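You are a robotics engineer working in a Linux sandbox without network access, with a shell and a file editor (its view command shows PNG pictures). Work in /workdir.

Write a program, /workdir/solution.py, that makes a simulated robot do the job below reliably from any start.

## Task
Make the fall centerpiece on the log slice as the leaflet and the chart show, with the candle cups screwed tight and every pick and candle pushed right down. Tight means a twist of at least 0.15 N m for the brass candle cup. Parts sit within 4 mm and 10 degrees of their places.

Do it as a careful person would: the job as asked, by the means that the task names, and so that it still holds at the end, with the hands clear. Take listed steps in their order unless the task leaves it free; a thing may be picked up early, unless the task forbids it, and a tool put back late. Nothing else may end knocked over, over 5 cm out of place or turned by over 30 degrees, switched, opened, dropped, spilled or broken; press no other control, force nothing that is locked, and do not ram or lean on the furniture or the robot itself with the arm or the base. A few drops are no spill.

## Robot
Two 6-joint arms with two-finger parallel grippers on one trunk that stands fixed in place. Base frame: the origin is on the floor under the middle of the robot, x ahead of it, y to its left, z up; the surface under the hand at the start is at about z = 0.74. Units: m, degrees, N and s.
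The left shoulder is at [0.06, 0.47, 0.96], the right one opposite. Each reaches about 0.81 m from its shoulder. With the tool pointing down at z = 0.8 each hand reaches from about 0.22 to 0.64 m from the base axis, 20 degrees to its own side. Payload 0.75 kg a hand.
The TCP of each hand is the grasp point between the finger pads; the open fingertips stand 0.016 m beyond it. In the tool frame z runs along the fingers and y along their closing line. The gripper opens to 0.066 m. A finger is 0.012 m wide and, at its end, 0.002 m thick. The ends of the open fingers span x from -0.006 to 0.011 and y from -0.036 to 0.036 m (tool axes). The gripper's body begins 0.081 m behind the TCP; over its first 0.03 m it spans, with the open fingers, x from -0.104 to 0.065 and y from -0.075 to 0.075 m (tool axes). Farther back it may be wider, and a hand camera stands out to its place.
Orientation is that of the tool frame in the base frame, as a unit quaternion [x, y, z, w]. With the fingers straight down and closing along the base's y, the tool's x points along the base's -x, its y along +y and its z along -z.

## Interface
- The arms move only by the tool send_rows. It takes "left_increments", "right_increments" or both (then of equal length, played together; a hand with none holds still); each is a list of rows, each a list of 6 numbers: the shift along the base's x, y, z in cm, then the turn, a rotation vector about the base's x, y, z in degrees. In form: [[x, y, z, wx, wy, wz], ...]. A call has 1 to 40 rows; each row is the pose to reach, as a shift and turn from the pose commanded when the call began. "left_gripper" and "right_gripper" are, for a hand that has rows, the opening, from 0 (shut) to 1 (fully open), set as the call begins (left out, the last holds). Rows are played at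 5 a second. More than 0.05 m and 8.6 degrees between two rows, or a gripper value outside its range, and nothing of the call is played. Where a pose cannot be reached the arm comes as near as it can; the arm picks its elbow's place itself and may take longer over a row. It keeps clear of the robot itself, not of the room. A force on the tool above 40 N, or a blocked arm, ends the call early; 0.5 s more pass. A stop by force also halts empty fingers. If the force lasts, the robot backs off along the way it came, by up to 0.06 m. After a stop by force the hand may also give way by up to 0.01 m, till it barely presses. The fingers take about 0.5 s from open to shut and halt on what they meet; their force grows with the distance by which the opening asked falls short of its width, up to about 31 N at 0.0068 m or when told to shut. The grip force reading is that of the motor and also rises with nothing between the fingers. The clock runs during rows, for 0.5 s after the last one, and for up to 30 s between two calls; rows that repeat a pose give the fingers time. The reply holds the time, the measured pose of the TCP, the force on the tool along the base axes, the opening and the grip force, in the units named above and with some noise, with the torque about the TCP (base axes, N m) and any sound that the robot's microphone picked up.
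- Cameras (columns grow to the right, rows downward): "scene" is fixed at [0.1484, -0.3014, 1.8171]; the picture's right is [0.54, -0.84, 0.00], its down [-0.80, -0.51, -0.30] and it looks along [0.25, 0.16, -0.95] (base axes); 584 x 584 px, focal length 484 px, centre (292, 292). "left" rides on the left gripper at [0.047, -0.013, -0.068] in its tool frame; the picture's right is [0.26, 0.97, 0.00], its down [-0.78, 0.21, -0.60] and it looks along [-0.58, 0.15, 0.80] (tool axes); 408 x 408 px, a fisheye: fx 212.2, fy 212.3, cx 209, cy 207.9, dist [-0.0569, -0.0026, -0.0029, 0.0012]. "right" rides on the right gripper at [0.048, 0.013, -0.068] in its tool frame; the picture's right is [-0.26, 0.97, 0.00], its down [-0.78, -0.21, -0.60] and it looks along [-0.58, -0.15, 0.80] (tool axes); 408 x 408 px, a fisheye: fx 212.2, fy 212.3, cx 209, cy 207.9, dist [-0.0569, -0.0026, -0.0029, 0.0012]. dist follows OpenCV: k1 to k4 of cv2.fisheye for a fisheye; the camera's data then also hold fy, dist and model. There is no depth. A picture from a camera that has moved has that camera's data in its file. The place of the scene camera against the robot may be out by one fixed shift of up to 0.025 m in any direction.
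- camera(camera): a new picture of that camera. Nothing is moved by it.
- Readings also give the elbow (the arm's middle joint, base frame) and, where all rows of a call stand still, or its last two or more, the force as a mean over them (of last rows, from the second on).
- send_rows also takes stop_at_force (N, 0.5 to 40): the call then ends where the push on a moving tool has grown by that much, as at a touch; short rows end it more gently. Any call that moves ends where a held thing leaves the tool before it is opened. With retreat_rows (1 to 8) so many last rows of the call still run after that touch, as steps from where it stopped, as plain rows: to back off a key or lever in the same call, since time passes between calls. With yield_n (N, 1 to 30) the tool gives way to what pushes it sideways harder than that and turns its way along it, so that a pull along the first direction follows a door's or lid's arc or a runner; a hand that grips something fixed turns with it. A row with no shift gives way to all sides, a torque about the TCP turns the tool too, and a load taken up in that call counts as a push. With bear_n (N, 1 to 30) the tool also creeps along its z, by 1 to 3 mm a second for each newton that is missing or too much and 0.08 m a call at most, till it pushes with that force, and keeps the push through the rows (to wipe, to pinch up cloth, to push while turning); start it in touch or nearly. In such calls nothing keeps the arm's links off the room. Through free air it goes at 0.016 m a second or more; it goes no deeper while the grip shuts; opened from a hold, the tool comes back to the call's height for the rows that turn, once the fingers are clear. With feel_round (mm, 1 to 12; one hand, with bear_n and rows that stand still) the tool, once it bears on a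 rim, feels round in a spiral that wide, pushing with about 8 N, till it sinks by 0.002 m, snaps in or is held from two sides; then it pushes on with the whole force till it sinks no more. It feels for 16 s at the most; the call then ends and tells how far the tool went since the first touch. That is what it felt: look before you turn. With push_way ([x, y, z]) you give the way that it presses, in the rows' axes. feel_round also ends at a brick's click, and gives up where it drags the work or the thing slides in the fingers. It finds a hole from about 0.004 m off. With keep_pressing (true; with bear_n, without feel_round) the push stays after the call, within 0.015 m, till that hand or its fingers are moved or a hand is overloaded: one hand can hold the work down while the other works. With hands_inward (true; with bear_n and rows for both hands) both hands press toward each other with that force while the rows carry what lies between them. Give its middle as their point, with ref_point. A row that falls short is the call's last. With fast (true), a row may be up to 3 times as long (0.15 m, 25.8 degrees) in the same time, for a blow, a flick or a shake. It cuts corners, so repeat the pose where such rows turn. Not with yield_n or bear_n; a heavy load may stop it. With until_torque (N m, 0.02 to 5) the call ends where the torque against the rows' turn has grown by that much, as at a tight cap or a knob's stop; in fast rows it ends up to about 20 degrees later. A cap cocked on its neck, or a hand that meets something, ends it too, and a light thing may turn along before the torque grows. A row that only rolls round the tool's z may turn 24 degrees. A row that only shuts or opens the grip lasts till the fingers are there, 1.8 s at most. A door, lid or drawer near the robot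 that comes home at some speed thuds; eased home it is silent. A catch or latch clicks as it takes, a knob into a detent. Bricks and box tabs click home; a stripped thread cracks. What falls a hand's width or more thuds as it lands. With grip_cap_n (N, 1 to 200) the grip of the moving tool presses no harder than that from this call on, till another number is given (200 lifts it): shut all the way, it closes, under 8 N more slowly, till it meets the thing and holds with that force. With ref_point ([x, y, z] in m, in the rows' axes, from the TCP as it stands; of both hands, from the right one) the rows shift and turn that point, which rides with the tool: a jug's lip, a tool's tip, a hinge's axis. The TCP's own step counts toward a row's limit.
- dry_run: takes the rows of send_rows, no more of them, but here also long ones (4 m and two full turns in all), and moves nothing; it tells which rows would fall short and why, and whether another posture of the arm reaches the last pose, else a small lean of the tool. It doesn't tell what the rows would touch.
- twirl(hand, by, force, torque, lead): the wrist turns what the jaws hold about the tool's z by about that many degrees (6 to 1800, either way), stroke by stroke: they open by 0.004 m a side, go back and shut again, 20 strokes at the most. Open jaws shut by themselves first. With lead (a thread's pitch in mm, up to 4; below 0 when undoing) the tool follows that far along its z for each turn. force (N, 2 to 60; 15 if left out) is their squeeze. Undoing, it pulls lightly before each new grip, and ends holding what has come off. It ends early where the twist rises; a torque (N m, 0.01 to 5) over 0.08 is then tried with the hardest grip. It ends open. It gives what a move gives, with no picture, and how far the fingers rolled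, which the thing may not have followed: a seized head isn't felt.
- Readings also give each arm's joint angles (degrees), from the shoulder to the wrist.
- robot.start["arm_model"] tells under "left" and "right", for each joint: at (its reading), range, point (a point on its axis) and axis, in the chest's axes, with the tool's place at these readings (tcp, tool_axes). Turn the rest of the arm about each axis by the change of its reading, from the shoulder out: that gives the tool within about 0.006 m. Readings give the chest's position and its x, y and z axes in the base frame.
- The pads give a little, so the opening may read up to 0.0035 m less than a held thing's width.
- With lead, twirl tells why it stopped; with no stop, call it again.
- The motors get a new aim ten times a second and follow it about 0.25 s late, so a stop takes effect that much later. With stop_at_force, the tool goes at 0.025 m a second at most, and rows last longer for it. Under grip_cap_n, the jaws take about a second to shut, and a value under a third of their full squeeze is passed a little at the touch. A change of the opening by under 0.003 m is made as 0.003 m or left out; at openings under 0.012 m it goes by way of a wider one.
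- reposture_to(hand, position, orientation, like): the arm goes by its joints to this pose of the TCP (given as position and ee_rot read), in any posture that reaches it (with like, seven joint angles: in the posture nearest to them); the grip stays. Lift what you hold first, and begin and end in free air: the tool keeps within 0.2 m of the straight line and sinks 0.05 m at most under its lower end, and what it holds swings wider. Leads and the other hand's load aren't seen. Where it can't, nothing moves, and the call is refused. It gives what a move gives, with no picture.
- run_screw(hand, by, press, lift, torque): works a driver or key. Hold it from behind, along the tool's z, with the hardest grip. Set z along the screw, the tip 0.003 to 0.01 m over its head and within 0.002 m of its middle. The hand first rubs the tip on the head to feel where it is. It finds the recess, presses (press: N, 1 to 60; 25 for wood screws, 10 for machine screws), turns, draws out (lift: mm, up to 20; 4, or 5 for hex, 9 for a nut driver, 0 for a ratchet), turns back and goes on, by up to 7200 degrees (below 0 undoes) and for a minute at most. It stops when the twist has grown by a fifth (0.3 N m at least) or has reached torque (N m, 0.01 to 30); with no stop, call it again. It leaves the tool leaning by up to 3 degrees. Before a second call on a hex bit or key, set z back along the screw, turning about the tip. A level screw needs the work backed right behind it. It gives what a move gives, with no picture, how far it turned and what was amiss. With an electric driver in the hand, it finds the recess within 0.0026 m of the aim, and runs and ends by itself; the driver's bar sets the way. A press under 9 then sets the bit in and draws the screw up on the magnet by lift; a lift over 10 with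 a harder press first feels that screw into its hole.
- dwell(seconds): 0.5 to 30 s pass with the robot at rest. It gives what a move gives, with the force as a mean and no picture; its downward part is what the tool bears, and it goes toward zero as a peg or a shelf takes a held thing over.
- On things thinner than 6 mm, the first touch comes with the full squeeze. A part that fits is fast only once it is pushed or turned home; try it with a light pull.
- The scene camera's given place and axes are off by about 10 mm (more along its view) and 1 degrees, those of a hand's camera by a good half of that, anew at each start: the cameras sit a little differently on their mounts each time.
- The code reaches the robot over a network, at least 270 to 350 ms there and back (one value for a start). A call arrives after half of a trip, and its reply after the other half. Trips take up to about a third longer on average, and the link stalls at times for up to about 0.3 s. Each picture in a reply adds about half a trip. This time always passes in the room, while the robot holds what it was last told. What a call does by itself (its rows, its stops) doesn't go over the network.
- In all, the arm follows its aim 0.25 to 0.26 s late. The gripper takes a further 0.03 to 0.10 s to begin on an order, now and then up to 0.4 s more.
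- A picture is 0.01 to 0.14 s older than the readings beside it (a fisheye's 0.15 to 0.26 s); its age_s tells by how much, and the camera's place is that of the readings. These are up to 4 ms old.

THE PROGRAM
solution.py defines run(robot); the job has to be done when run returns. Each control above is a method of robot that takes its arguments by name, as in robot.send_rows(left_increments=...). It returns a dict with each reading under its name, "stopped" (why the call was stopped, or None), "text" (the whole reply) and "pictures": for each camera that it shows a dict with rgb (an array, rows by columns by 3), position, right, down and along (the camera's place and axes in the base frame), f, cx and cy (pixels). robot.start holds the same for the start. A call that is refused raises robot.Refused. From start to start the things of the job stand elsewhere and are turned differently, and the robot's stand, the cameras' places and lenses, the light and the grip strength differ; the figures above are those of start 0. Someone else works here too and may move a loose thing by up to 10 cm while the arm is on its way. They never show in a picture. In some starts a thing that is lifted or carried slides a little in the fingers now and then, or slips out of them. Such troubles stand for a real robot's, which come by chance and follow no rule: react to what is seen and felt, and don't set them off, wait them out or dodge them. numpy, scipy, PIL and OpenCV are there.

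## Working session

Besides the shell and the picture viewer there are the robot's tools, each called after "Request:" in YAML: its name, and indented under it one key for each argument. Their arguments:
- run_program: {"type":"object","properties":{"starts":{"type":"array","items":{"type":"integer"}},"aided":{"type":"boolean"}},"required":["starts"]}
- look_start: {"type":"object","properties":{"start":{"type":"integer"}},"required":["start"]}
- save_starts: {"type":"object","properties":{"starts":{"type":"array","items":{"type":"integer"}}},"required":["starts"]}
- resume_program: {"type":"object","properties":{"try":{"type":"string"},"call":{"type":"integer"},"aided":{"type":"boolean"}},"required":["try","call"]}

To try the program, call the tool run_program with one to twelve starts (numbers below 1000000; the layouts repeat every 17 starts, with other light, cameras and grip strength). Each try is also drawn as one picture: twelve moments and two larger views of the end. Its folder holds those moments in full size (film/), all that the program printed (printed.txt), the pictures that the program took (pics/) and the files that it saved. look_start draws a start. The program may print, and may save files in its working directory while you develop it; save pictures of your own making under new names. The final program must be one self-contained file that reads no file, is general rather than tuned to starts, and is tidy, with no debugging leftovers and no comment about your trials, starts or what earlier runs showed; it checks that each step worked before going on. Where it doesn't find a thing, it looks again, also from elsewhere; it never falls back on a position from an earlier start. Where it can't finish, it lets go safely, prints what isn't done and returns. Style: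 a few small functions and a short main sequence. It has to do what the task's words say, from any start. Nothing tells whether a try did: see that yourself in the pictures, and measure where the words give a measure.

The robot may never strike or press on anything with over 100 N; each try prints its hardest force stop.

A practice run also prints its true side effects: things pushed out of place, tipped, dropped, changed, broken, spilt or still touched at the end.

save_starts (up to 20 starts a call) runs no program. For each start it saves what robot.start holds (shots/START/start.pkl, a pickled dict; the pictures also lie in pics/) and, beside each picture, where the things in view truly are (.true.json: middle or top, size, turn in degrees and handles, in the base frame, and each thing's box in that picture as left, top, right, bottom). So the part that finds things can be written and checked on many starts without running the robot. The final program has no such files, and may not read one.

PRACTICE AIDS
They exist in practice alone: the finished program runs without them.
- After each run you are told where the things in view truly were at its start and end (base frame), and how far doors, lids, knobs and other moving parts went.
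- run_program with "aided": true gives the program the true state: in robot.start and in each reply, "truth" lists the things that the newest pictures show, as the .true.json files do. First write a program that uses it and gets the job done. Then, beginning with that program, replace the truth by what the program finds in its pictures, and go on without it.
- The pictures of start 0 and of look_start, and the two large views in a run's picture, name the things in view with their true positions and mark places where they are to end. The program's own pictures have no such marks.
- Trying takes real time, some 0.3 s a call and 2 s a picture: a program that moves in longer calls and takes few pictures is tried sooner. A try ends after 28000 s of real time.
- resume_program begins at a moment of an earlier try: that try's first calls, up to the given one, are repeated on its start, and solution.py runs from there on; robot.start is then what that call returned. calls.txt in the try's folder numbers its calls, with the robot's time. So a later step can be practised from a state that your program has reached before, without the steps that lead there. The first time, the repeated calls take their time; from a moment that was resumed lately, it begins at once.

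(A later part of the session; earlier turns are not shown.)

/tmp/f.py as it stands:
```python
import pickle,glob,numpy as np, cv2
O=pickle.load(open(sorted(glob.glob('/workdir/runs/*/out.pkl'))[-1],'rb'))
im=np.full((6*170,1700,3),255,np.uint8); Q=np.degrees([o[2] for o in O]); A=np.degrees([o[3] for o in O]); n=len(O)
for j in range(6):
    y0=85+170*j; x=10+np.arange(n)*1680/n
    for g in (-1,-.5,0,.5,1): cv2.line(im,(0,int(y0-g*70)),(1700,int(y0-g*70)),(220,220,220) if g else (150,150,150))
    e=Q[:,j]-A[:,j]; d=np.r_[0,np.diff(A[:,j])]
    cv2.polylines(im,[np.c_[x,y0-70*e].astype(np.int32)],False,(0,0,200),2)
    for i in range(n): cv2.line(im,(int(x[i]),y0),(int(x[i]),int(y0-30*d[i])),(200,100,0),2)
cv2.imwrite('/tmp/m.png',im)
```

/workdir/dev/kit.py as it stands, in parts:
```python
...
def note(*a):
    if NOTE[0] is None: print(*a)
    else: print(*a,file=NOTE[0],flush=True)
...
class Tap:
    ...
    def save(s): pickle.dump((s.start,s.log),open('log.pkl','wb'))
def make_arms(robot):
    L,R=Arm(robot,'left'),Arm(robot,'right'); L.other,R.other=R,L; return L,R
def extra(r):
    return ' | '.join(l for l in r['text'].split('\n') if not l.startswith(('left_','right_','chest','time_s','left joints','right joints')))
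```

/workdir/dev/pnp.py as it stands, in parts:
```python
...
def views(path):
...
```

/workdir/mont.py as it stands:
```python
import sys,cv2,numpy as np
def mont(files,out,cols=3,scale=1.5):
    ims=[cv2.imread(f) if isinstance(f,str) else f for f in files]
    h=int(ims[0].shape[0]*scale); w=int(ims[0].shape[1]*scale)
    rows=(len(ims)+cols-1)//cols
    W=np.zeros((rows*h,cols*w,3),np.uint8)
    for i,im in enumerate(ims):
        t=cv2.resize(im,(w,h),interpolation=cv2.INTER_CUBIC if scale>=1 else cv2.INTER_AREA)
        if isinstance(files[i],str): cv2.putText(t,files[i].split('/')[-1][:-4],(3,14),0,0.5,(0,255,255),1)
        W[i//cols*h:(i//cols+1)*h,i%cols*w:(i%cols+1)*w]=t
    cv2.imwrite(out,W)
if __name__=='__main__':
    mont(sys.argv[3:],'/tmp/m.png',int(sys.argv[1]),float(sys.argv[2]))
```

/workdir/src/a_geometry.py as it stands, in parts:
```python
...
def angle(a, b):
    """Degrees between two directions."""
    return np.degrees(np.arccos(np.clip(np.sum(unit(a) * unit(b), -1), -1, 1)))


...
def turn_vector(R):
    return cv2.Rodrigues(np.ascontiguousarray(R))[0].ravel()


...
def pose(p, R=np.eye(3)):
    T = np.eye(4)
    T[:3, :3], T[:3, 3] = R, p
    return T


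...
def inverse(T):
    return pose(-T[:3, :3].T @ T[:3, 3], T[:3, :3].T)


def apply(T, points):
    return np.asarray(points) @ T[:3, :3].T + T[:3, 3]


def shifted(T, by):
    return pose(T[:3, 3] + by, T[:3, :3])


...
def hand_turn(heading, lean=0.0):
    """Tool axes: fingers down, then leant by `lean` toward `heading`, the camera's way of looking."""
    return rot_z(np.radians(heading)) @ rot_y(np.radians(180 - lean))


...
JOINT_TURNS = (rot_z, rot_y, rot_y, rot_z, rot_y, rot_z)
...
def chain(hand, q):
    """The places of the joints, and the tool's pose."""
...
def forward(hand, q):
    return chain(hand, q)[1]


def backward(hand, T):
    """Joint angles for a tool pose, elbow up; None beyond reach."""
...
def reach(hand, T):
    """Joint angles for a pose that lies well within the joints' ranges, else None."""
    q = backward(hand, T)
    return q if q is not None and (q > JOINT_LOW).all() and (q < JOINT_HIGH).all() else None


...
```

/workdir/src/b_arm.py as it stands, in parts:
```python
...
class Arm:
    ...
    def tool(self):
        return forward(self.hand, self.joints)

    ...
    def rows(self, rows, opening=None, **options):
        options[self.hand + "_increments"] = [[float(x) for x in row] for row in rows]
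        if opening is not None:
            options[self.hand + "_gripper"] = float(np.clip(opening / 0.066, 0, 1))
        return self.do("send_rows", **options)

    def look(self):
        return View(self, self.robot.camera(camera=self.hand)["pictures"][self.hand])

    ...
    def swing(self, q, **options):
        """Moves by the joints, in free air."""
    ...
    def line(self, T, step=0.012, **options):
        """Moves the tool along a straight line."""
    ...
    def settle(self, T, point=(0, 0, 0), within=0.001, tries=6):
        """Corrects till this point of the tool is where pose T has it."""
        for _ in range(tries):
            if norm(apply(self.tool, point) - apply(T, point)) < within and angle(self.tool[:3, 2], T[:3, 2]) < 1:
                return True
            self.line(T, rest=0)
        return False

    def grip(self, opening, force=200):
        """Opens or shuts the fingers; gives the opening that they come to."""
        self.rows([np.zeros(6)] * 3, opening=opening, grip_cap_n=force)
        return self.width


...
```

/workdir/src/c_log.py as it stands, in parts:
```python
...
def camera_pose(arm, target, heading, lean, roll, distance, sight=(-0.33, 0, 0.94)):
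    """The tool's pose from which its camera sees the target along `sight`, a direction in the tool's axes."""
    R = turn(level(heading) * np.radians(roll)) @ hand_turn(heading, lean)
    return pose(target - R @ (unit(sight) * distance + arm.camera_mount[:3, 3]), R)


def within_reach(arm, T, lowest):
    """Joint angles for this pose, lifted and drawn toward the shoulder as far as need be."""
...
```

Request:
run_program:
  starts: [0]
  aided: true

```text
start 0: the program ran to its end; ended at 243 s after 211 calls; force stops 0; side effects: none; picture: runs/007_start0/film.png
truly, at the start (base frame, m): drilled log slice middle [0.369, -0.123, 0.76], turned -94.0 degrees; green hydrangea pick middle [0.4, -0.348, 0.783], turned -90.0 degrees; orange pumpkin pick middle [0.4, -0.42, 0.782], turned -43.0 degrees; red rose pick middle [0.398, -0.492, 0.777], turned 4.0 degrees; pine cone pick middle [0.327, -0.347, 0.787], turned 51.0 degrees; orange pumpkin pick middle [0.287, -0.5, 0.774], turned 1.0 degrees; white rose pick middle [0.329, -0.421, 0.777], turned 145.0 degrees; white rose pick middle [0.33, 0.098, 0.777], turned -168.0 degrees; orange pumpkin pick middle [0.508, 0.307, 0.774], turned 43.0 degrees; pine cone pick middle [0.4, 0.097, 0.787], turned -74.0 degrees; red rose pick middle [0.241, 0.294, 0.753], turned 104.0 degrees; orange pumpkin pick middle [0.328, 0.17, 0.782], turned 20.0 degrees; green hydrangea pick middle [0.4, 0.17, 0.783], turned 67.0 degrees; little chalk sign middle [0.471, 0.17, 0.782], turned -90.0 degrees; yellow taper candle middle [0.472, -0.42, 0.807], turned -90.0 degrees; yellow taper candle middle [0.472, 0.098, 0.807], turned -90.0 degrees
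truly, at the end (base frame, m): drilled log slice middle [0.369, -0.123, 0.76], turned -94.0 degrees; green hydrangea pick middle [0.4, -0.348, 0.783], turned -90.0 degrees; orange pumpkin pick middle [0.4, -0.42, 0.782], turned -43.0 degrees; red rose pick middle [0.398, -0.492, 0.777], turned 4.0 degrees; orange pumpkin pick middle [0.287, -0.5, 0.774], turned 1.0 degrees; white rose pick middle [0.329, -0.421, 0.777], turned 145.0 degrees; white rose pick middle [0.33, 0.098, 0.777], turned -168.0 degrees; orange pumpkin pick middle [0.508, 0.307, 0.774], turned 43.0 degrees; pine cone pick middle [0.4, 0.097, 0.787], turned -74.0 degrees; red rose pick middle [0.241, 0.294, 0.753], turned 104.0 degrees; orange pumpkin pick middle [0.328, 0.17, 0.782], turned 20.0 degrees; green hydrangea pick middle [0.4, 0.17, 0.783], turned 67.0 degrees; little chalk sign middle [0.471, 0.17, 0.782], turned -90.0 degrees; yellow taper candle middle [0.472, -0.42, 0.807], turned -90.0 degrees; yellow taper candle middle [0.472, 0.098, 0.807], turned -90.0 degrees; yellow taper candle middle [0.472, 0.242, 0.807], turned -90.0 degrees
```

```bash
python3 /tmp/f.py
```

```text
(no output)
```

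View /tmp/m.png

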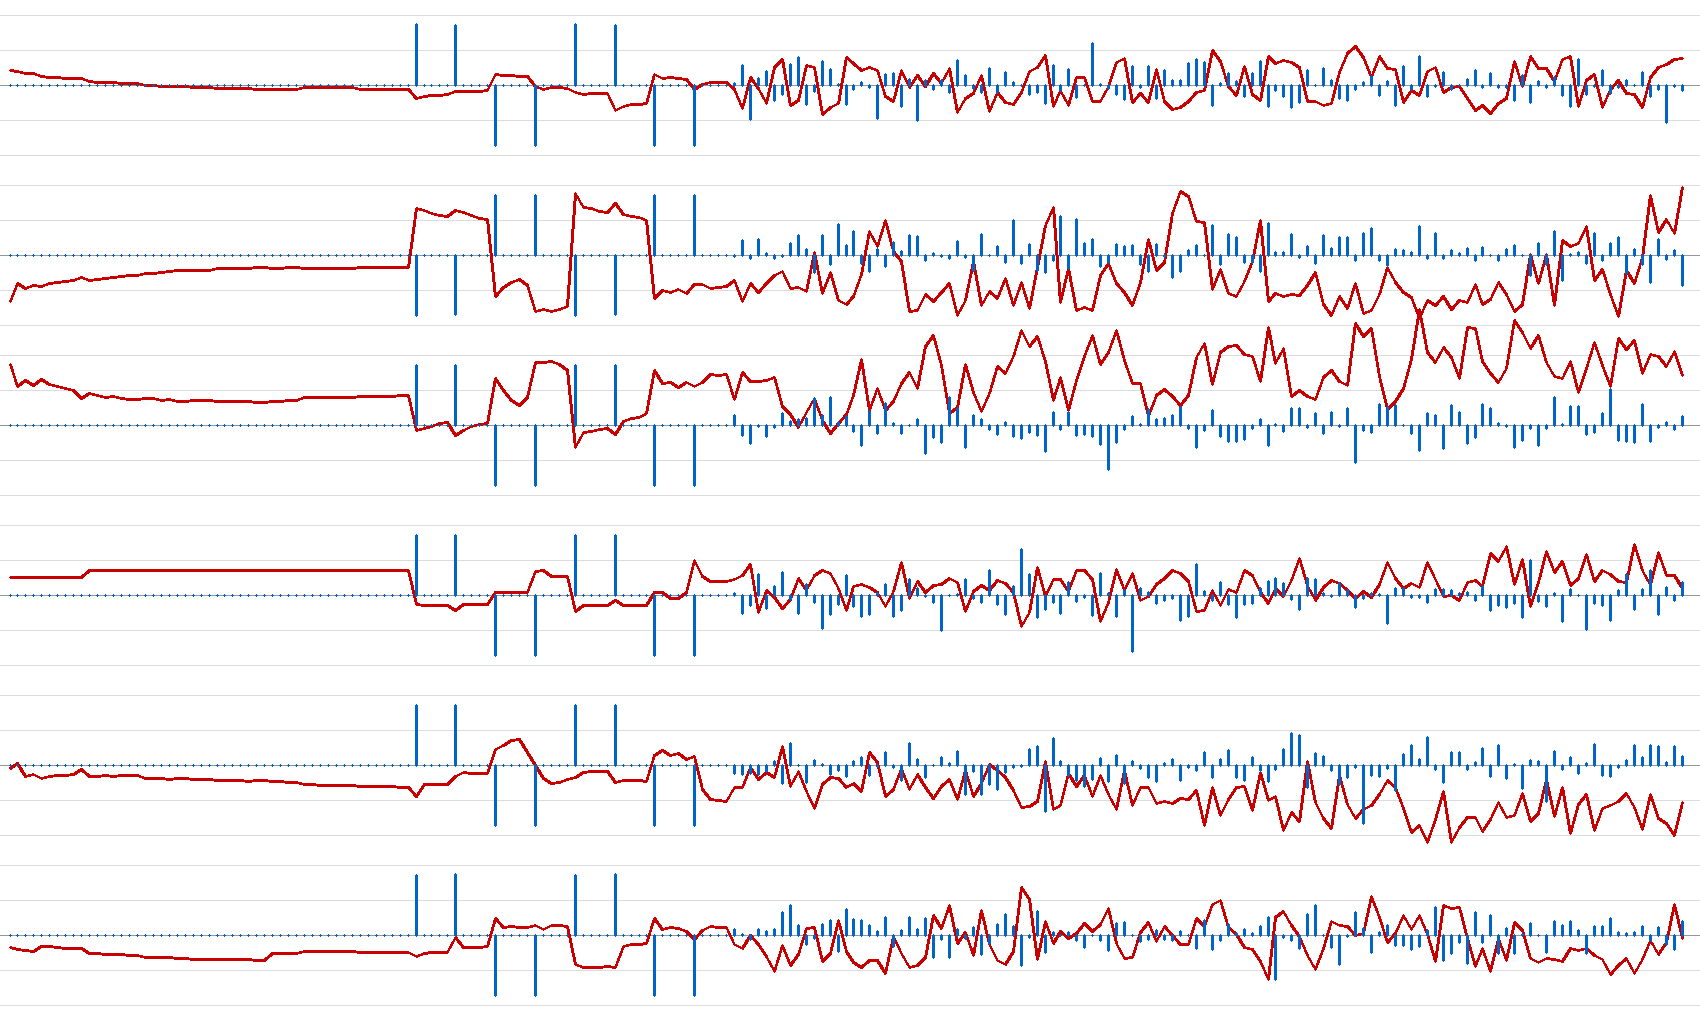

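```bash
cd /workdir; cat >> dev/kit.py <<'E'
def resume(robot,path):
    robot=Tap(robot); L,R=make_arms(robot); s=pickle.load(open(path,'rb')); L.model,R.model=s[:2]
    return robot,L,R,s[2]
def snap(arm,name):
    v=arm.look(); cv2.imwrite(name+'.png',v.rgb[...,::-1]); return v
def st(arm,tag='',pt=(0,0,0)):
    note(tag,'p',(apply(arm.tool,pt)*1e3).round(1),'tilt %.1f'%angle(arm.tool[:3,2],-UP),'F',arm.force,'Tq',arm.reply[arm.hand+'_ft_torque'],'w',arm.width,arm.reply[arm.hand+'_grip_force'],extra(arm.reply))
E
cat > solution.py <<'E'
import sys; sys.path.insert(0,'/workdir/dev')
from kit import *
def run(robot):
    robot,L,R,log=resume(robot,'/workdir/runs/006_start0/state.pkl'); t0=time.time()
    try:
        H=pose([0.400,-0.42,0.792],hand_turn(20))
        R.swing(reach('right',shifted(H,UP*0.12)),rest=3); snap(R,'s00')
        R.line(shifted(H,UP*0.04)); R.settle(shifted(H,UP*0.04)); snap(R,'s01'); R.line(H); R.settle(H); st(R,'at'); snap(R,'s02')
        R.grip(0); R.grip(0); st(R,'shut'); snap(R,'s03'); tip=apply(inverse(R.tool),[0.400,-0.42,0.748]); note('tip',tip)
        R.line(shifted(R.tool,UP*0.04),step=0.004); st(R,'up'); R.line(shifted(R.tool,UP*0.09)); snap(R,'s04')
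        hole=apply(log,HOLES[8]); note('hole',hole)
        Rm=hand_turn(20); at=lambda p: pose(p-Rm@tip,Rm)
        R.swing(reach('right',at(hole+UP*0.08))); R.line(at(hole+UP*0.01))
        L.swing(within_reach(L,camera_pose(L,hole+UP*0.02,-65,40,0,0.2),0.86),rest=3); snap(L,'s05'); st(L,'left')
        for k,off in enumerate((0.008,0.005,0.004,0.003,0.002,0.001,0)):
            p=hole+[0,off,0]; R.line(at(p+UP*0.004)); R.settle(at(p+UP*0.004),tip); st(R,'above %g'%off,tip)
            for i in range(6):
                ok=R.line(at(p-UP*0.004*i),step=0.002); st(R,'  down%d'%i,tip)
                if not ok or apply(R.tool,tip)[2]>p[2]-0.004*i+0.009: break
            snap(L,'s1%d'%k)
            if apply(R.tool,tip)[2]<0.772: break
            R.line(at(p+UP*0.01))
        for i in range(4):
            R.rows([[0,0,-0.2,0,0,0],[0,0,-0.4,0,0,0],[0,0,-0.4,0,0,0]]); st(R,'push',tip)
        snap(L,'s20'); snap(R,'s21'); R.aim=R.q.copy()
        R.grip(0.056); st(R,'open'); R.line(shifted(R.tool,UP*0.06)); snap(L,'s22'); note([t for t in robot.truth if 'pumpkin' in t['name']])
        note('real',time.time()-t0)
    finally: robot.save()
E
```

```text
(no output)
```

Request:
resume_program:
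  try: "006_start0"
  call: 74
  aided: true

```text
start 0: the program crashed; ended at 206 s after 22 calls; force stops 0; side effects: cp pumpkin1 is still touched; cp pumpkin1 does not stay where it was left; picture: runs/008_start0/film.png
truly, at the start (base frame, m): drilled log slice middle [0.369, -0.123, 0.76], turned -94.0 degrees; green hydrangea pick middle [0.4, -0.348, 0.783], turned -90.0 degrees; orange pumpkin pick middle [0.4, -0.42, 0.782], turned -43.0 degrees; red rose pick middle [0.398, -0.492, 0.777], turned 4.0 degrees; pine cone pick middle [0.327, -0.347, 0.787], turned 51.0 degrees; orange pumpkin pick middle [0.287, -0.5, 0.774], turned 1.0 degrees; white rose pick middle [0.329, -0.421, 0.777], turned 145.0 degrees; white rose pick middle [0.33, 0.098, 0.777], turned -168.0 degrees; orange pumpkin pick middle [0.508, 0.307, 0.774], turned 43.0 degrees; pine cone pick middle [0.4, 0.097, 0.787], turned -74.0 degrees; red rose pick middle [0.241, 0.294, 0.753], turned 104.0 degrees; orange pumpkin pick middle [0.328, 0.17, 0.782], turned 20.0 degrees; green hydrangea pick middle [0.4, 0.17, 0.783], turned 67.0 degrees; little chalk sign middle [0.471, 0.17, 0.782], turned -90.0 degrees; yellow taper candle middle [0.472, -0.42, 0.807], turned -90.0 degrees; yellow taper candle middle [0.472, 0.098, 0.807], turned -90.0 degrees
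truly, at the end (base frame, m): drilled log slice middle [0.369, -0.123, 0.76], turned -94.0 degrees; green hydrangea pick middle [0.4, -0.348, 0.783], turned -90.0 degrees; orange pumpkin pick middle [0.318, -0.018, 0.822], turned -40.0 degrees; red rose pick middle [0.397, -0.492, 0.777], turned 7.0 degrees; pine cone pick middle [0.327, -0.347, 0.787], turned 51.0 degrees; orange pumpkin pick middle [0.287, -0.5, 0.774], turned 1.0 degrees; white rose pick middle [0.329, -0.421, 0.777], turned 145.0 degrees; white rose pick middle [0.33, 0.098, 0.777], turned -168.0 degrees; orange pumpkin pick middle [0.508, 0.307, 0.774], turned 43.0 degrees; pine cone pick middle [0.4, 0.097, 0.787], turned -74.0 degrees; red rose pick middle [0.241, 0.294, 0.753], turned 104.0 degrees; orange pumpkin pick middle [0.328, 0.17, 0.782], turned 20.0 degrees; green hydrangea pick middle [0.4, 0.17, 0.783], turned 67.0 degrees; little chalk sign middle [0.471, 0.17, 0.782], turned -90.0 degrees; yellow taper candle middle [0.472, -0.42, 0.807], turned -90.0 degrees; yellow taper candle middle [0.472, 0.098, 0.807], turned -90.0 degrees
Traceback (most recent call last):
  File "solution.py", line 14, in run
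    L.swing(within_reach(L,camera_pose(L,hole+UP*0.02,-65,40,0,0.2),0.86),rest=3); snap(L,'s05'); st(L,'left')
    ~~~~~~~^^^^^^^^^^^^^^^^^^^^^^^^^^^^^^^^^^^^^^^^^^^^^^^^^^^^^^^^^^^^^^^^^^^^^^
  File "/workdir/src/b_arm.py", line 121, in swing
    poses = [forward(self.hand, start + s * (q - start)) for s in np.linspace(0, 1, 11)]
                                             ~~^~~~~~~
TypeError: unsupported operand type(s) for -: 'NoneType' and 'float'
```

```bash
cd /workdir; d=$(ls -d runs/* | tail -1); cat $d/notes.txt | cut -c1-230; python3 mont.py 4 1.1 $d/s0[2345].png $(ls $d/s1?.png | tail -2) $d/s2[02].png
```

```text
at p [ 399.5 -419.6  791. ] tilt 0.2 F [-2.2  1.4  2. ] Tq [-0.05, -0.02, 0.0] w 0.0658 0.1 
shut p [ 399.9 -421.1  790.3] tilt 0.3 F [-1.5  0.8  2.8] Tq [0.04, 0.05, 0.02] w 0.0381 31.1 
tip [-0.0007  0.001   0.0423]
up p [ 398.6 -422.7  830.5] tilt 0.0 F [ 0.6  1.4 -3. ] Tq [0.0, -0.05, -0.02] w 0.0381 31.6 
hole [ 0.3133 -0.0144  0.78  ]ls: cannot access 'runs/008_start0/s1?.png': No such file or directory
[ WARN:0@0.017] global loadsave.cpp:275 findDecoder imread_('runs/008_start0/s2[02].png'): can't open/read file: check file path/integrity
Traceback (most recent call last):
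  File "/workdir/mont.py", line 13, in <module>
    mont(sys.argv[3:],'/tmp/m.png',int(sys.argv[1]),float(sys.argv[2]))
    ~~~~^^^^^^^^^^^^^^^^^^^^^^^^^^^^^^^^^^^^^^^^^^^^^^^^^^^^^^^^^^^^^^^
  File "/workdir/mont.py", line 8, in mont
    t=cv2.resize(im,(w,h),interpolation=cv2.INTER_CUBIC if scale>=1 else cv2.INTER_AREA)
cv2.error: OpenCV(4.12.0) /io/opencv/modules/imgproc/src/resize.cpp:4208: error: (-215:Assertion failed) !ssize.empty() in function 'resize'
```

View /tmp/m.png

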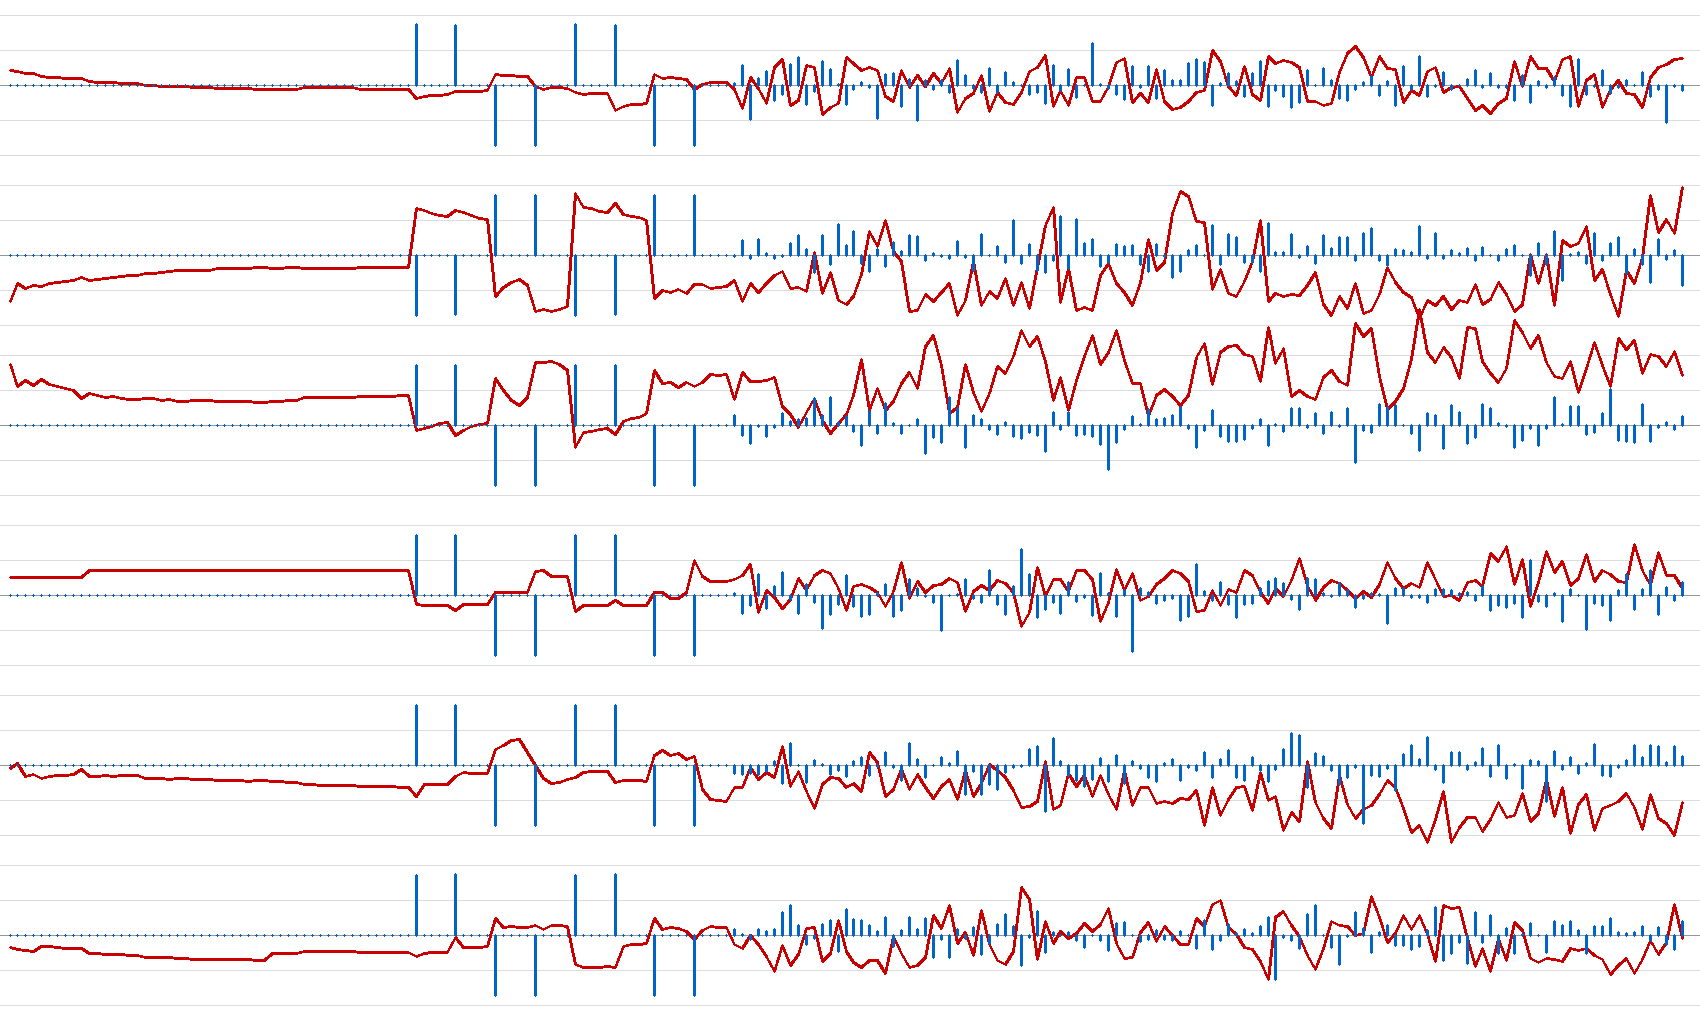

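```bash
cd /workdir; sed -i 's/camera_pose(L,hole+UP\*0.02,-65,40,0,0.2)/camera_pose(L,hole+UP*0.02,-65,25,0,0.2,(-0.55,0.1,0.83))/' solution.py; rm /tmp/m.png
```

```text
(no output)
```

Request:
resume_program:
  try: "006_start0"
  call: 74
  aided: true

```text
start 0: the program ran to its end; ended at 285 s after 86 calls; force stops 0; side effects: none; picture: runs/009_start0/film.png
truly, at the start (base frame, m): drilled log slice middle [0.369, -0.123, 0.76], turned -94.0 degrees; green hydrangea pick middle [0.4, -0.348, 0.783], turned -90.0 degrees; orange pumpkin pick middle [0.4, -0.42, 0.782], turned -43.0 degrees; red rose pick middle [0.398, -0.492, 0.777], turned 4.0 degrees; pine cone pick middle [0.327, -0.347, 0.787], turned 51.0 degrees; orange pumpkin pick middle [0.287, -0.5, 0.774], turned 1.0 degrees; white rose pick middle [0.329, -0.421, 0.777], turned 145.0 degrees; white rose pick middle [0.33, 0.098, 0.777], turned -168.0 degrees; orange pumpkin pick middle [0.508, 0.307, 0.774], turned 43.0 degrees; pine cone pick middle [0.4, 0.097, 0.787], turned -74.0 degrees; red rose pick middle [0.241, 0.294, 0.753], turned 104.0 degrees; orange pumpkin pick middle [0.328, 0.17, 0.782], turned 20.0 degrees; green hydrangea pick middle [0.4, 0.17, 0.783], turned 67.0 degrees; little chalk sign middle [0.471, 0.17, 0.782], turned -90.0 degrees; yellow taper candle middle [0.472, -0.42, 0.807], turned -90.0 degrees; yellow taper candle middle [0.472, 0.098, 0.807], turned -90.0 degrees
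truly, at the end (base frame, m): drilled log slice middle [0.369, -0.123, 0.76], turned -94.0 degrees; green hydrangea pick middle [0.4, -0.348, 0.783], turned -90.0 degrees; orange pumpkin pick middle [0.312, -0.009, 0.798], turned -47.0 degrees; red rose pick middle [0.397, -0.491, 0.777], turned 7.0 degrees; pine cone pick middle [0.327, -0.347, 0.787], turned 51.0 degrees; orange pumpkin pick middle [0.287, -0.5, 0.774], turned 1.0 degrees; white rose pick middle [0.329, -0.421, 0.777], turned 145.0 degrees; white rose pick middle [0.33, 0.098, 0.777], turned -168.0 degrees; orange pumpkin pick middle [0.508, 0.307, 0.774], turned 43.0 degrees; pine cone pick middle [0.4, 0.097, 0.787], turned -74.0 degrees; red rose pick middle [0.241, 0.294, 0.753], turned 104.0 degrees; orange pumpkin pick middle [0.328, 0.17, 0.782], turned 20.0 degrees; green hydrangea pick middle [0.4, 0.17, 0.783], turned 67.0 degrees; little chalk sign middle [0.471, 0.17, 0.782], turned -90.0 degrees; yellow taper candle middle [0.472, -0.42, 0.807], turned -90.0 degrees; yellow taper candle middle [0.472, 0.098, 0.807], turned -90.0 degrees
```

```bash
cd /workdir; d=$(ls -d runs/* | tail -1); cat $d/notes.txt | cut -c1-200; python3 mont.py 4 1.1 $d/s0[2345].png $(ls $d/s1?.png | tail -2) $d/s2[02].png
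```

```text
at p [ 398.7 -420.3  792.1] tilt 0.4 F [-2.1  2.   5.5] Tq [-0.18, -0.03, -0.02] w 0.0657 0.1 
shut p [ 399.1 -421.7  791.4] tilt 0.5 F [-1.5  1.1  3.4] Tq [0.08, 0.0, -0.03] w 0.0383 31.5 
tip [-0.0018  0.0012  0.0434]
up p [ 397.6 -422.7  831.8] tilt 0.8 F [-0.8 -0.1 -2.4] Tq [0.02, -0.06, 0.01] w 0.0385 31.8 
hole [ 0.3133 -0.0144  0.78  ]
left p [293.   87.4 869.5] tilt 23.7 F [0.1 0.  0.7] Tq [0.05, 0.06, -0.01] w 0.066 0.1 left hand out of reach, approached as far as the arm can: row 23 (row 23: the arm would meet the other arm; shor
above 0.008 p [312.1 -19.3 784.2] tilt 0.9 F [0.2 0.  0.4] Tq [-0.04, 0.02, -0.03] w 0.0385 31.2 right hand out of reach, approached as far as the arm can: row 1 (row 1: the arm would meet the other a
  down0 p [312.  -19.3 784. ] tilt 0.9 F [-0.2 -0.6 -0.1] Tq [0.02, -0.01, -0.02] w 0.0385 31.5 right hand out of reach, approached as far as the arm can: row 3 (row 3: the arm would meet the other ar
  down1 p [311.9 -19.5 783.9] tilt 1.0 F [ 0.3 -0.8  0.6] Tq [-0.04, 0.04, -0.01] w 0.0385 30.9 right hand out of reach, approached as far as the arm can: row 2 (row 2: the arm would meet the other ar
  down2 p [311.7 -19.5 783.7] tilt 1.0 F [-0.5 -0.5  0.9] Tq [-0.02, 0.02, 0.02] w 0.0385 30.8 right hand out of reach, approached as far as the arm can: row 3 (row 3: the arm would meet the other arm
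above 0.005 p [311.1 -19.6 782.9] tilt 1.1 F [-0.4 -0.5 -0.7] Tq [-0.03, -0.02, -0.01] w 0.0385 31.0 right hand out of reach, approached as far as the arm can: row 1 (row 1: the arm would meet the oth
  down0 p [311.  -19.6 782.8] tilt 1.1 F [-0.1 -0.8 -0.5] Tq [0.01, -0.01, -0.03] w 0.0385 30.9 right hand out of reach, approached as far as the arm can: row 2 (row 2: the arm would meet the other ar
  down1 p [310.9 -19.6 782.7] tilt 1.1 F [-0.1  0.1  0.4] Tq [-0.01, 0.01, 0.0] w 0.0385 30.9 right hand out of reach, approached as far as the arm can: row 2 (row 2: the arm would meet the other arm;
  down2 p [310.9 -19.6 782.6] tilt 1.1 F [-0.5 -0.4 -0.1] Tq [0.02, -0.01, 0.01] w 0.0385 31.5 right hand out of reach, approached as far as the arm can: row 3 (row 3: the arm would meet the other arm
above 0.004 p [310.6 -19.4 782.4] tilt 1.1 F [-1.2 -0.6  0.5] Tq [-0.01, -0.05, -0.01] w 0.0385 31.4 right hand out of reach, approached as far as the arm can: row 1 (row 1: the arm would meet the oth
  down0 p [310.6 -19.3 782.4] tilt 1.1 F [-0.8 -1.6  0. ] Tq [0.0, -0.04, -0.04] w 0.0385 30.8 right hand out of reach, approached as far as the arm can: row 2 (row 2: the arm would meet the other arm
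  down1 p [310.6 -19.3 782.3] tilt 1.1 F [ 0.5 -1.4  1.1] Tq [-0.01, -0.01, -0.02] w 0.0385 31.0 right hand out of reach, approached as far as the arm can: row 2 (row 2: the arm would meet the other a
  down2 p [310.6 -19.2 782.3] tilt 1.1 F [-1.8 -2.7  0.7] Tq [-0.02, 0.0, -0.03] w 0.0385 31.3 right hand out of reach, approached as far as the arm can: row 3 (row 3: the arm would meet the other arm
above 0.003 p [316.6 -12.9 783.9] tilt 0.4 F [-1.7 -2.1 -0.3] Tq [-0.01, -0.05, -0.02] w 0.0385 31.6 right hand out of reach, approached as far as the arm can: row 1 (row 1: the arm would meet the oth
  down0 p [316.4 -14.4 777.6] tilt 0.2 F [-0.2 -0.1  0.4] Tq [-0.07, -0.01, -0.05] w 0.0385 30.6 
  down1 p [316.3 -14.3 777.3] tilt 0.2 F [-0.8  0.2  0.9] Tq [0.0, 0.05, -0.03] w 0.0385 31.2 right hand out of reach, approached as far as the arm can: row 2 (row 2: the arm would meet the other arm;
  down2 p [313.4 -14.6 772.3] tilt 0.4 F [ 0.7 -0.3  5.6] Tq [-0.07, -0.03, -0.01] w 0.0385 31.4 
  down3 p [313.7 -14.  772.2] tilt 0.2 F [-2.3 -6.6 11.8] Tq [-0.17, 0.06, 0.0] w 0.0385 30.7 
  down4 p [317.8 -11.3 772.2] tilt 0.8 F [-1.9 -8.7 17.6] Tq [-0.32, 0.0, 0.05] w 0.0384 31.3 
  down5 p [318.   -5.2 769.6] tilt 1.9 F [ 0.1 -3.6 22.6] Tq [-0.07, -0.12, 0.02] w 0.0375 30.8 
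push p [317.3  -3.3 768.7] tilt 2.1 F [ 0.4 -3.8 25.5] Tq [-0.19, -0.04, 0.02] w 0.0373 30.8 
push p [304.   -0.6 751.3] tilt 1.2 F [ 0.1  2.1 16.8] Tq [-0.06, -0.11, -0.01] w 0.0335 30.9 
push p [304.1  -0.5 751.3] tilt 1.2 F [-1.1  0.6 19.1] Tq [-0.09, -0.13, -0.05] w 0.0335 30.9 
push p [303.9   0.7 750.6] tilt 1.5 F [-2.1 -0.6 21.7] Tq [-0.19, -0.12, -0.02] w 0.0334 30.8 
open p [300.1   2.1 792.9] tilt 2.3 F [-0.3  4.6 20. ] Tq [-0.53, 0.02, -0.02] w 0.0555 0.0 
[{'name': 'orange pumpkin pick', 'centre': [0.312, -0.009, 0.798], 'size': [0.043, 0.044, 0.067], 'yaw': -47.0, 'tilt': 14, 'foot_top_z': [0.758, 0.837]}, {'name': 'orange pumpkin pick', 'centre': [0.
real 83.38205742835999
```

View /tmp/m.png

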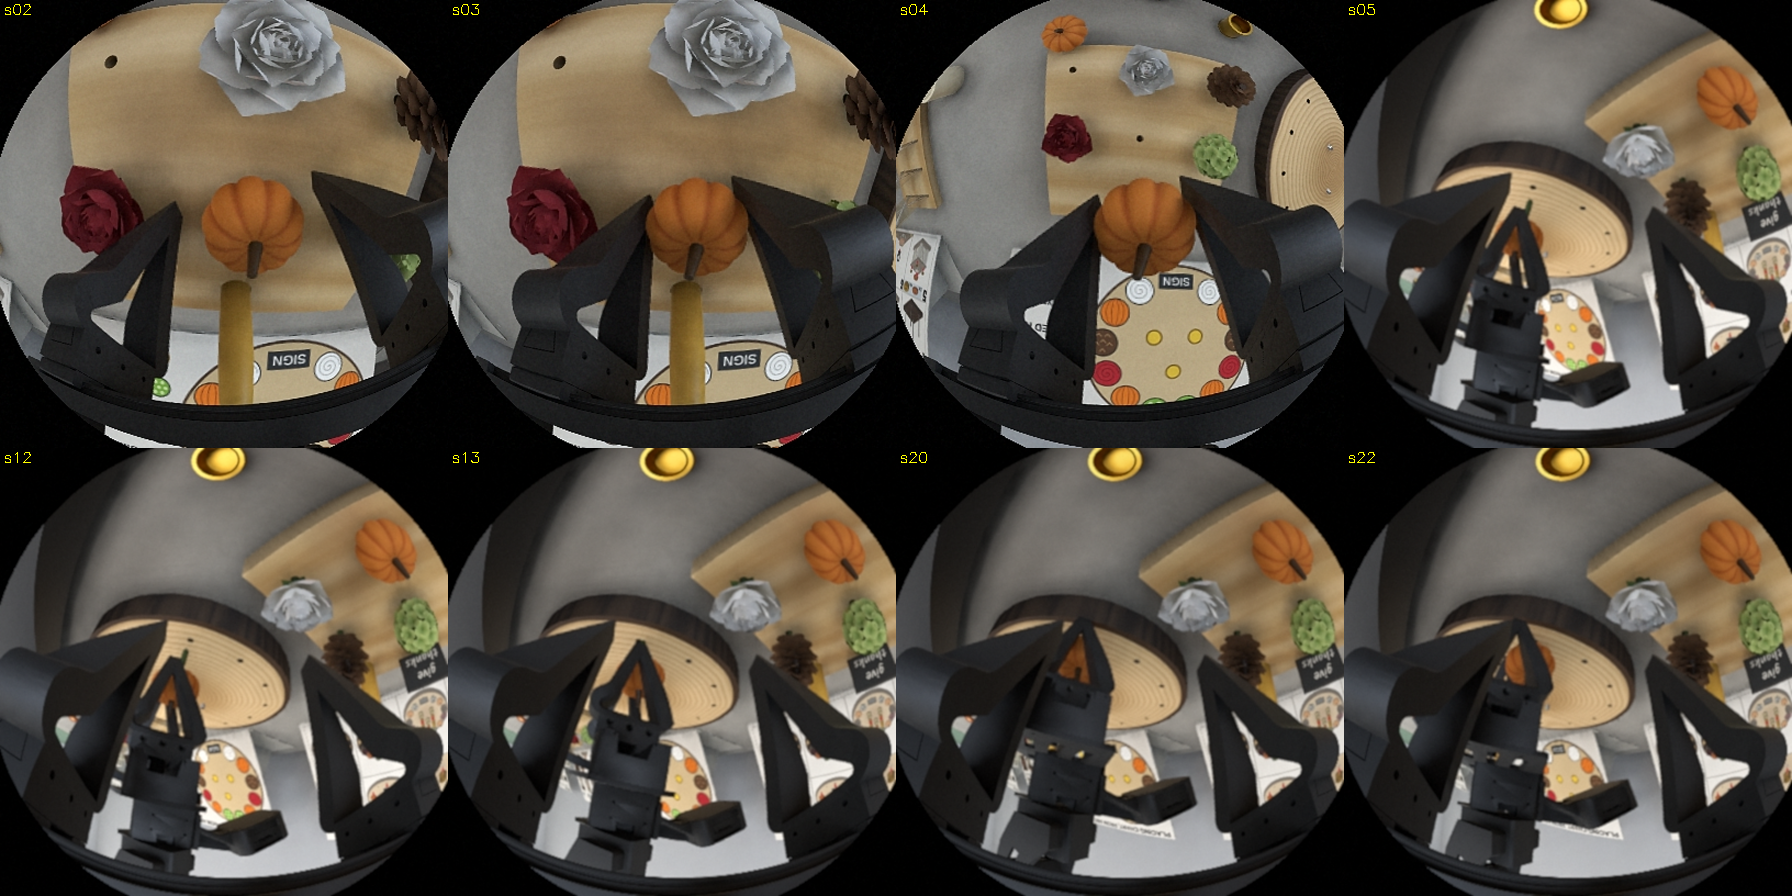

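```bash
cd /workdir; cat >> src/a_geometry.py <<'E'


def jacobian(hand, q, point):
    """How a point that rides on the tool, and the tool's turn, follow the joints (6 by 6)."""
    places, R, columns = chain(hand, q)[0], np.eye(3), []
    for joint, place, a in zip(JOINT_TURNS, places, q):
        axis = R[:, 1 if joint is rot_y else 2]
        columns.append(np.r_[np.cross(axis, point - place), axis])
        R = R @ joint(a)
    return np.array(columns).T
E
cat > /tmp/h.py <<'E'
import sys; sys.path.insert(0,'/workdir/dev')
from kit import *
O=pickle.load(open('/workdir/runs/007_start0/out.pkl','rb'))
O=[o for o in O if o[0] in('rand','step','after')]
A=[];b=[]
for o,p in zip(O[1:],O):
    J=jacobian('right',o[2],o[5][:3,3]); de=(o[3]-o[2])-(p[3]-p[2])
    A.append(-np.linalg.inv(J.T)[:3]*de); b.append(o[4]-p[4])
A=np.vstack(A); b=np.concatenate(b); K=np.linalg.lstsq(A,b,rcond=None)[0]; print(K,b.std(),(A@K-b).std())
s,L=pickle.load(open('/workdir/runs/009_start0/log.pkl','rb'))
print([l for l in [r['text'] for n,k,r in L if 'out of reach' in r['text']][0].split('\n') if 'reach' in l])
print([ (k,v) for k,v in [r for n,k,r in L if 'out of reach' in r['text']][0].items() if 'reach' in k])
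E
python3 /tmp/h.py
```

```text
[  3.4134  30.9962  37.8861 -20.5742 -48.4986   9.0309] 1.4439769457031928 0.9875718836595867
['left hand out of reach, approached as far as the arm can: row 23 (row 23: the arm would meet the other arm; short by 0.017 m and 2.0 degrees)']
[('left hand out of reach, approached as far as the arm can', 'row 23 (row 23: the arm would meet the other arm; short by 0.017 m and 2.0 degrees)')]
```

```bash
cd /workdir; cat > solution.py <<'E'
import sys; sys.path.insert(0,'/workdir/dev')
from kit import *
def run(robot):
    robot,L,R,log=resume(robot,'/workdir/runs/006_start0/state.pkl'); out=[]; views=[]; rng=np.random.default_rng(0)
    try:
        R.grip(0)
        for p,hd,ln in (([0.32,-0.19],20,0),([0.44,-0.06],50,20)):
            T=pose([*p,0.803],hand_turn(hd,ln)); R.swing(reach('right',shifted(T,UP*0.1))); R.line(T); R.settle(T); R.do('dwell',seconds=10); R.aim=R.q.copy()
            def cmd(q):
                A,B=forward('right',R.aim),forward('right',q); row=np.r_[100*(B[:3,3]-A[:3,3]),np.degrees(turn_vector(B[:3,:3]@A[:3,:3].T))]
                R.rows([row/2,row,row,row]); R.aim=q; out.append((ln,R.q.copy(),q,np.r_[R.force,R.reply['right_ft_torque']],R.tool))
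            base=forward('right',R.aim)
            for d in range(2,26,2): cmd(backward('right',shifted(base,-UP*d/1000))); st(R,'d%d'%d,(0,0,0.016))
            q0=R.aim.copy()
            for i in range(25): cmd(q0+np.radians(rng.normal(0,1,6)*[0.4,0.3,0.4,1.2,1.2,2]))
            R.aim=R.q.copy(); R.line(shifted(T,UP*0.12))
        R.grip(0.066)
        # look at the left gripper from the right camera
        R.swing(reach('right',pose([0.33,-0.22,0.97],hand_turn(90,20))))
        for w in (0.066,0.0):
          L.grip(w)
          for hd in (-180,-150,-120,-90,-60,-30,0,30,60,90):
            L.swing(reach('left',pose([0.33,0.09,0.92],hand_turn(hd,0))),rest=3); v=snap(R,'s%d_%03d'%(w>0,hd+180)); views.append((w,L.tool,v.T,v.rgb,extra(L.reply)))
        pickle.dump((out,views),open('out.pkl','wb'))
    finally: robot.save()
E
cat > /tmp/h.py <<'E'
import sys; sys.path.insert(0,'/workdir/dev')
from kit import *
O,V=pickle.load(open(sorted(glob.glob('/workdir/runs/*/out.pkl'))[-1],'rb'))
for ln in (0,20):
    P=[o for o in O if o[0]==ln]; E=np.array([o[2]-o[1] for o in P]); Tq=np.array([-jacobian('right',o[1],forward('right',o[1])[:3,3]).T@o[3] for o in P])
    for j in range(6):
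        c=np.polyfit(E[:,j],Tq[:,j],1); print(ln,j,c.round(2),np.std(Tq[:,j]).round(3),np.std(np.polyval(c,E[:,j])-Tq[:,j]).round(3))
print([v[4][:60] for v in V if v[4]])
E
```

```text
(no output)
```

Request:
resume_program:
  try: "006_start0"
  call: 74
  aided: true

```text
start 0: the program ran to its end; ended at 439 s after 136 calls; force stops 0; side effects: none; picture: runs/010_start0/film.png
truly, at the start (base frame, m): drilled log slice middle [0.369, -0.123, 0.76], turned -94.0 degrees; green hydrangea pick middle [0.4, -0.348, 0.783], turned -90.0 degrees; orange pumpkin pick middle [0.4, -0.42, 0.782], turned -43.0 degrees; red rose pick middle [0.398, -0.492, 0.777], turned 4.0 degrees; pine cone pick middle [0.327, -0.347, 0.787], turned 51.0 degrees; orange pumpkin pick middle [0.287, -0.5, 0.774], turned 1.0 degrees; white rose pick middle [0.329, -0.421, 0.777], turned 145.0 degrees; white rose pick middle [0.33, 0.098, 0.777], turned -168.0 degrees; orange pumpkin pick middle [0.508, 0.307, 0.774], turned 43.0 degrees; pine cone pick middle [0.4, 0.097, 0.787], turned -74.0 degrees; red rose pick middle [0.241, 0.294, 0.753], turned 104.0 degrees; orange pumpkin pick middle [0.328, 0.17, 0.782], turned 20.0 degrees; green hydrangea pick middle [0.4, 0.17, 0.783], turned 67.0 degrees; little chalk sign middle [0.471, 0.17, 0.782], turned -90.0 degrees; yellow taper candle middle [0.472, -0.42, 0.807], turned -90.0 degrees; yellow taper candle middle [0.472, 0.098, 0.807], turned -90.0 degrees
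truly, at the end (base frame, m): drilled log slice middle [0.369, -0.123, 0.76], turned -94.0 degrees; green hydrangea pick middle [0.4, -0.348, 0.783], turned -90.0 degrees; orange pumpkin pick middle [0.4, -0.42, 0.782], turned -43.0 degrees; red rose pick middle [0.398, -0.492, 0.777], turned 4.0 degrees; pine cone pick middle [0.327, -0.347, 0.787], turned 51.0 degrees; orange pumpkin pick middle [0.287, -0.5, 0.774], turned 1.0 degrees; white rose pick middle [0.329, -0.421, 0.777], turned 145.0 degrees; white rose pick middle [0.33, 0.098, 0.777], turned -168.0 degrees; orange pumpkin pick middle [0.508, 0.307, 0.774], turned 43.0 degrees; pine cone pick middle [0.4, 0.097, 0.787], turned -74.0 degrees; red rose pick middle [0.241, 0.294, 0.753], turned 104.0 degrees; orange pumpkin pick middle [0.328, 0.17, 0.782], turned 20.0 degrees; green hydrangea pick middle [0.4, 0.17, 0.783], turned 67.0 degrees; little chalk sign middle [0.471, 0.17, 0.782], turned -90.0 degrees; yellow taper candle middle [0.472, -0.42, 0.807], turned -90.0 degrees; yellow taper candle middle [0.472, 0.098, 0.807], turned -90.0 degrees
```

```bash
cd /workdir; d=$(ls -d runs/* | tail -1); cat $d/notes.txt | cut -c1-90; python3 /tmp/h.py; python3 mont.py 4 1.1 $d/s1_{000,060,090,180}.png  $d/s0_{000,060,090,180}.png
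```

```text
d2 p [ 319.8 -190.3  786.6] tilt 0.6 F [ 0.7 -0.3  0.7] Tq [-0.03, 0.0, -0.05] w 0.0 22.1 
d4 p [ 320.7 -189.8  786.1] tilt 0.8 F [0.4 0.2 1.2] Tq [-0.04, 0.0, -0.02] w 0.0 22.8 
d6 p [ 320.6 -189.9  784.3] tilt 0.8 F [ 0.  -0.1  0.9] Tq [-0.03, 0.02, -0.04] w 0.0 23.4
d8 p [ 320.6 -190.   782. ] tilt 0.8 F [0.1 0.4 0.5] Tq [-0.03, 0.03, 0.02] w 0.0 23.2 
d10 p [ 320.3 -190.8  779.4] tilt 0.5 F [-1.1 -0.5  0.2] Tq [0.0, -0.01, -0.02] w 0.0 23.2
d12 p [ 320.3 -190.9  778. ] tilt 0.5 F [-0.7 -0.5  1.4] Tq [0.01, 0.08, -0.05] w 0.0 22.7
d14 p [ 320.5 -190.6  776.1] tilt 0.5 F [-0.5 -0.7 -0.4] Tq [-0.01, 0.0, 0.0] w 0.0 22.7 
d16 p [ 320.8 -190.9  775.2] tilt 0.5 F [-1.7 -0.6  7.2] Tq [0.0, 0.1, 0.01] w 0.0 23.5 
d18 p [ 320.8 -190.9  775.2] tilt 0.5 F [-3.4 -2.6 10.9] Tq [-0.11, 0.13, -0.02] w 0.0 23.
d20 p [ 320.9 -190.9  775.2] tilt 0.5 F [-3.8 -3.5 15.1] Tq [-0.16, 0.23, 0.03] w 0.0 22.9
d22 p [ 321.  -190.9  775.2] tilt 0.6 F [-4.7 -5.8 22.8] Tq [-0.21, 0.31, -0.03] w 0.0 22.
d24 p [ 321.  -190.9  775.1] tilt 0.6 F [-7.3 -6.  26.6] Tq [-0.24, 0.37, 0.01] w 0.0 22.2
d2 p [444.3 -53.4 791.4] tilt 20.3 F [-0.3 -0.2 -1.5] Tq [-0.02, -0.02, -0.03] w 0.0 23.0 
d4 p [445.3 -52.5 792.3] tilt 20.7 F [ 0.1  0.6 -1.5] Tq [-0.03, 0.01, 0.01] w 0.0 22.9 
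d6 p [445.8 -51.5 792.5] tilt 21.0 F [ 0.1 -0.3  0.4] Tq [-0.03, 0.05, -0.01] w 0.0 23.6 
d8 p [446.2 -51.  792.8] tilt 21.1 F [ 1.7  0.8 -0.1] Tq [-0.05, 0.01, 0.04] w 0.0 22.6 
d10 p [446.6 -50.5 793. ] tilt 21.3 F [-1.1  0.2  0.5] Tq [-0.04, 0.0, 0.01] w 0.0 22.8 
d12 p [447.2 -49.8 793.1] tilt 21.6 F [-0.5  0.2  0.1] Tq [-0.04, 0.02, -0.02] w 0.0 22.9 
d14 p [447.7 -49.  793.3] tilt 21.9 F [0.8 1.1 0.6] Tq [-0.06, 0.02, 0.0] w 0.0 22.9 
d16 p [447.7 -49.2 791.4] tilt 21.9 F [-0.6 -0.5  1.5] Tq [-0.04, 0.04, 0.01] w 0.0 22.8 
d18 p [447.6 -48.9 789.2] tilt 21.9 F [-0.2  0.3  1.4] Tq [-0.01, 0.02, 0.0] w 0.0 22.8 
d20 p [447.6 -48.4 787.9] tilt 21.9 F [0.2 0.1 0. ] Tq [-0.01, 0.02, 0.03] w 0.0 22.8 
d22 p [447.5 -48.9 785. ] tilt 21.8 F [-1.1  0.1  1.3] Tq [-0.01, 0.02, -0.04] w 0.0 22.9 
d24 p [447.1 -49.1 782.6] tilt 21.7 F [-0.6 -1.5  0.9] Tq [-0.04, 0.03, -0.03] w 0.0 23.4 
0 0 [72.68 -0.09] 0.562 0.28
0 1 [284.9   -1.73] 3.111 0.813
0 2 [244.4   0.5] 1.516 0.647
0 3 [31.46 -0.16] 0.262 0.186
0 4 [81.32 -0.11] 1.151 0.38
0 5 [6.35 0.02] 0.092 0.085
20 0 [34.32  0.09] 0.363 0.312
20 1 [84.53 -1.11] 1.107 0.955
20 2 [97.16  0.35] 0.923 0.83
20 3 [8.4  0.01] 0.089 0.077
20 4 [42.43 -0.02] 0.39 0.285
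20 5 [ 0.51 -0.  ] 0.029 0.029
[]
```

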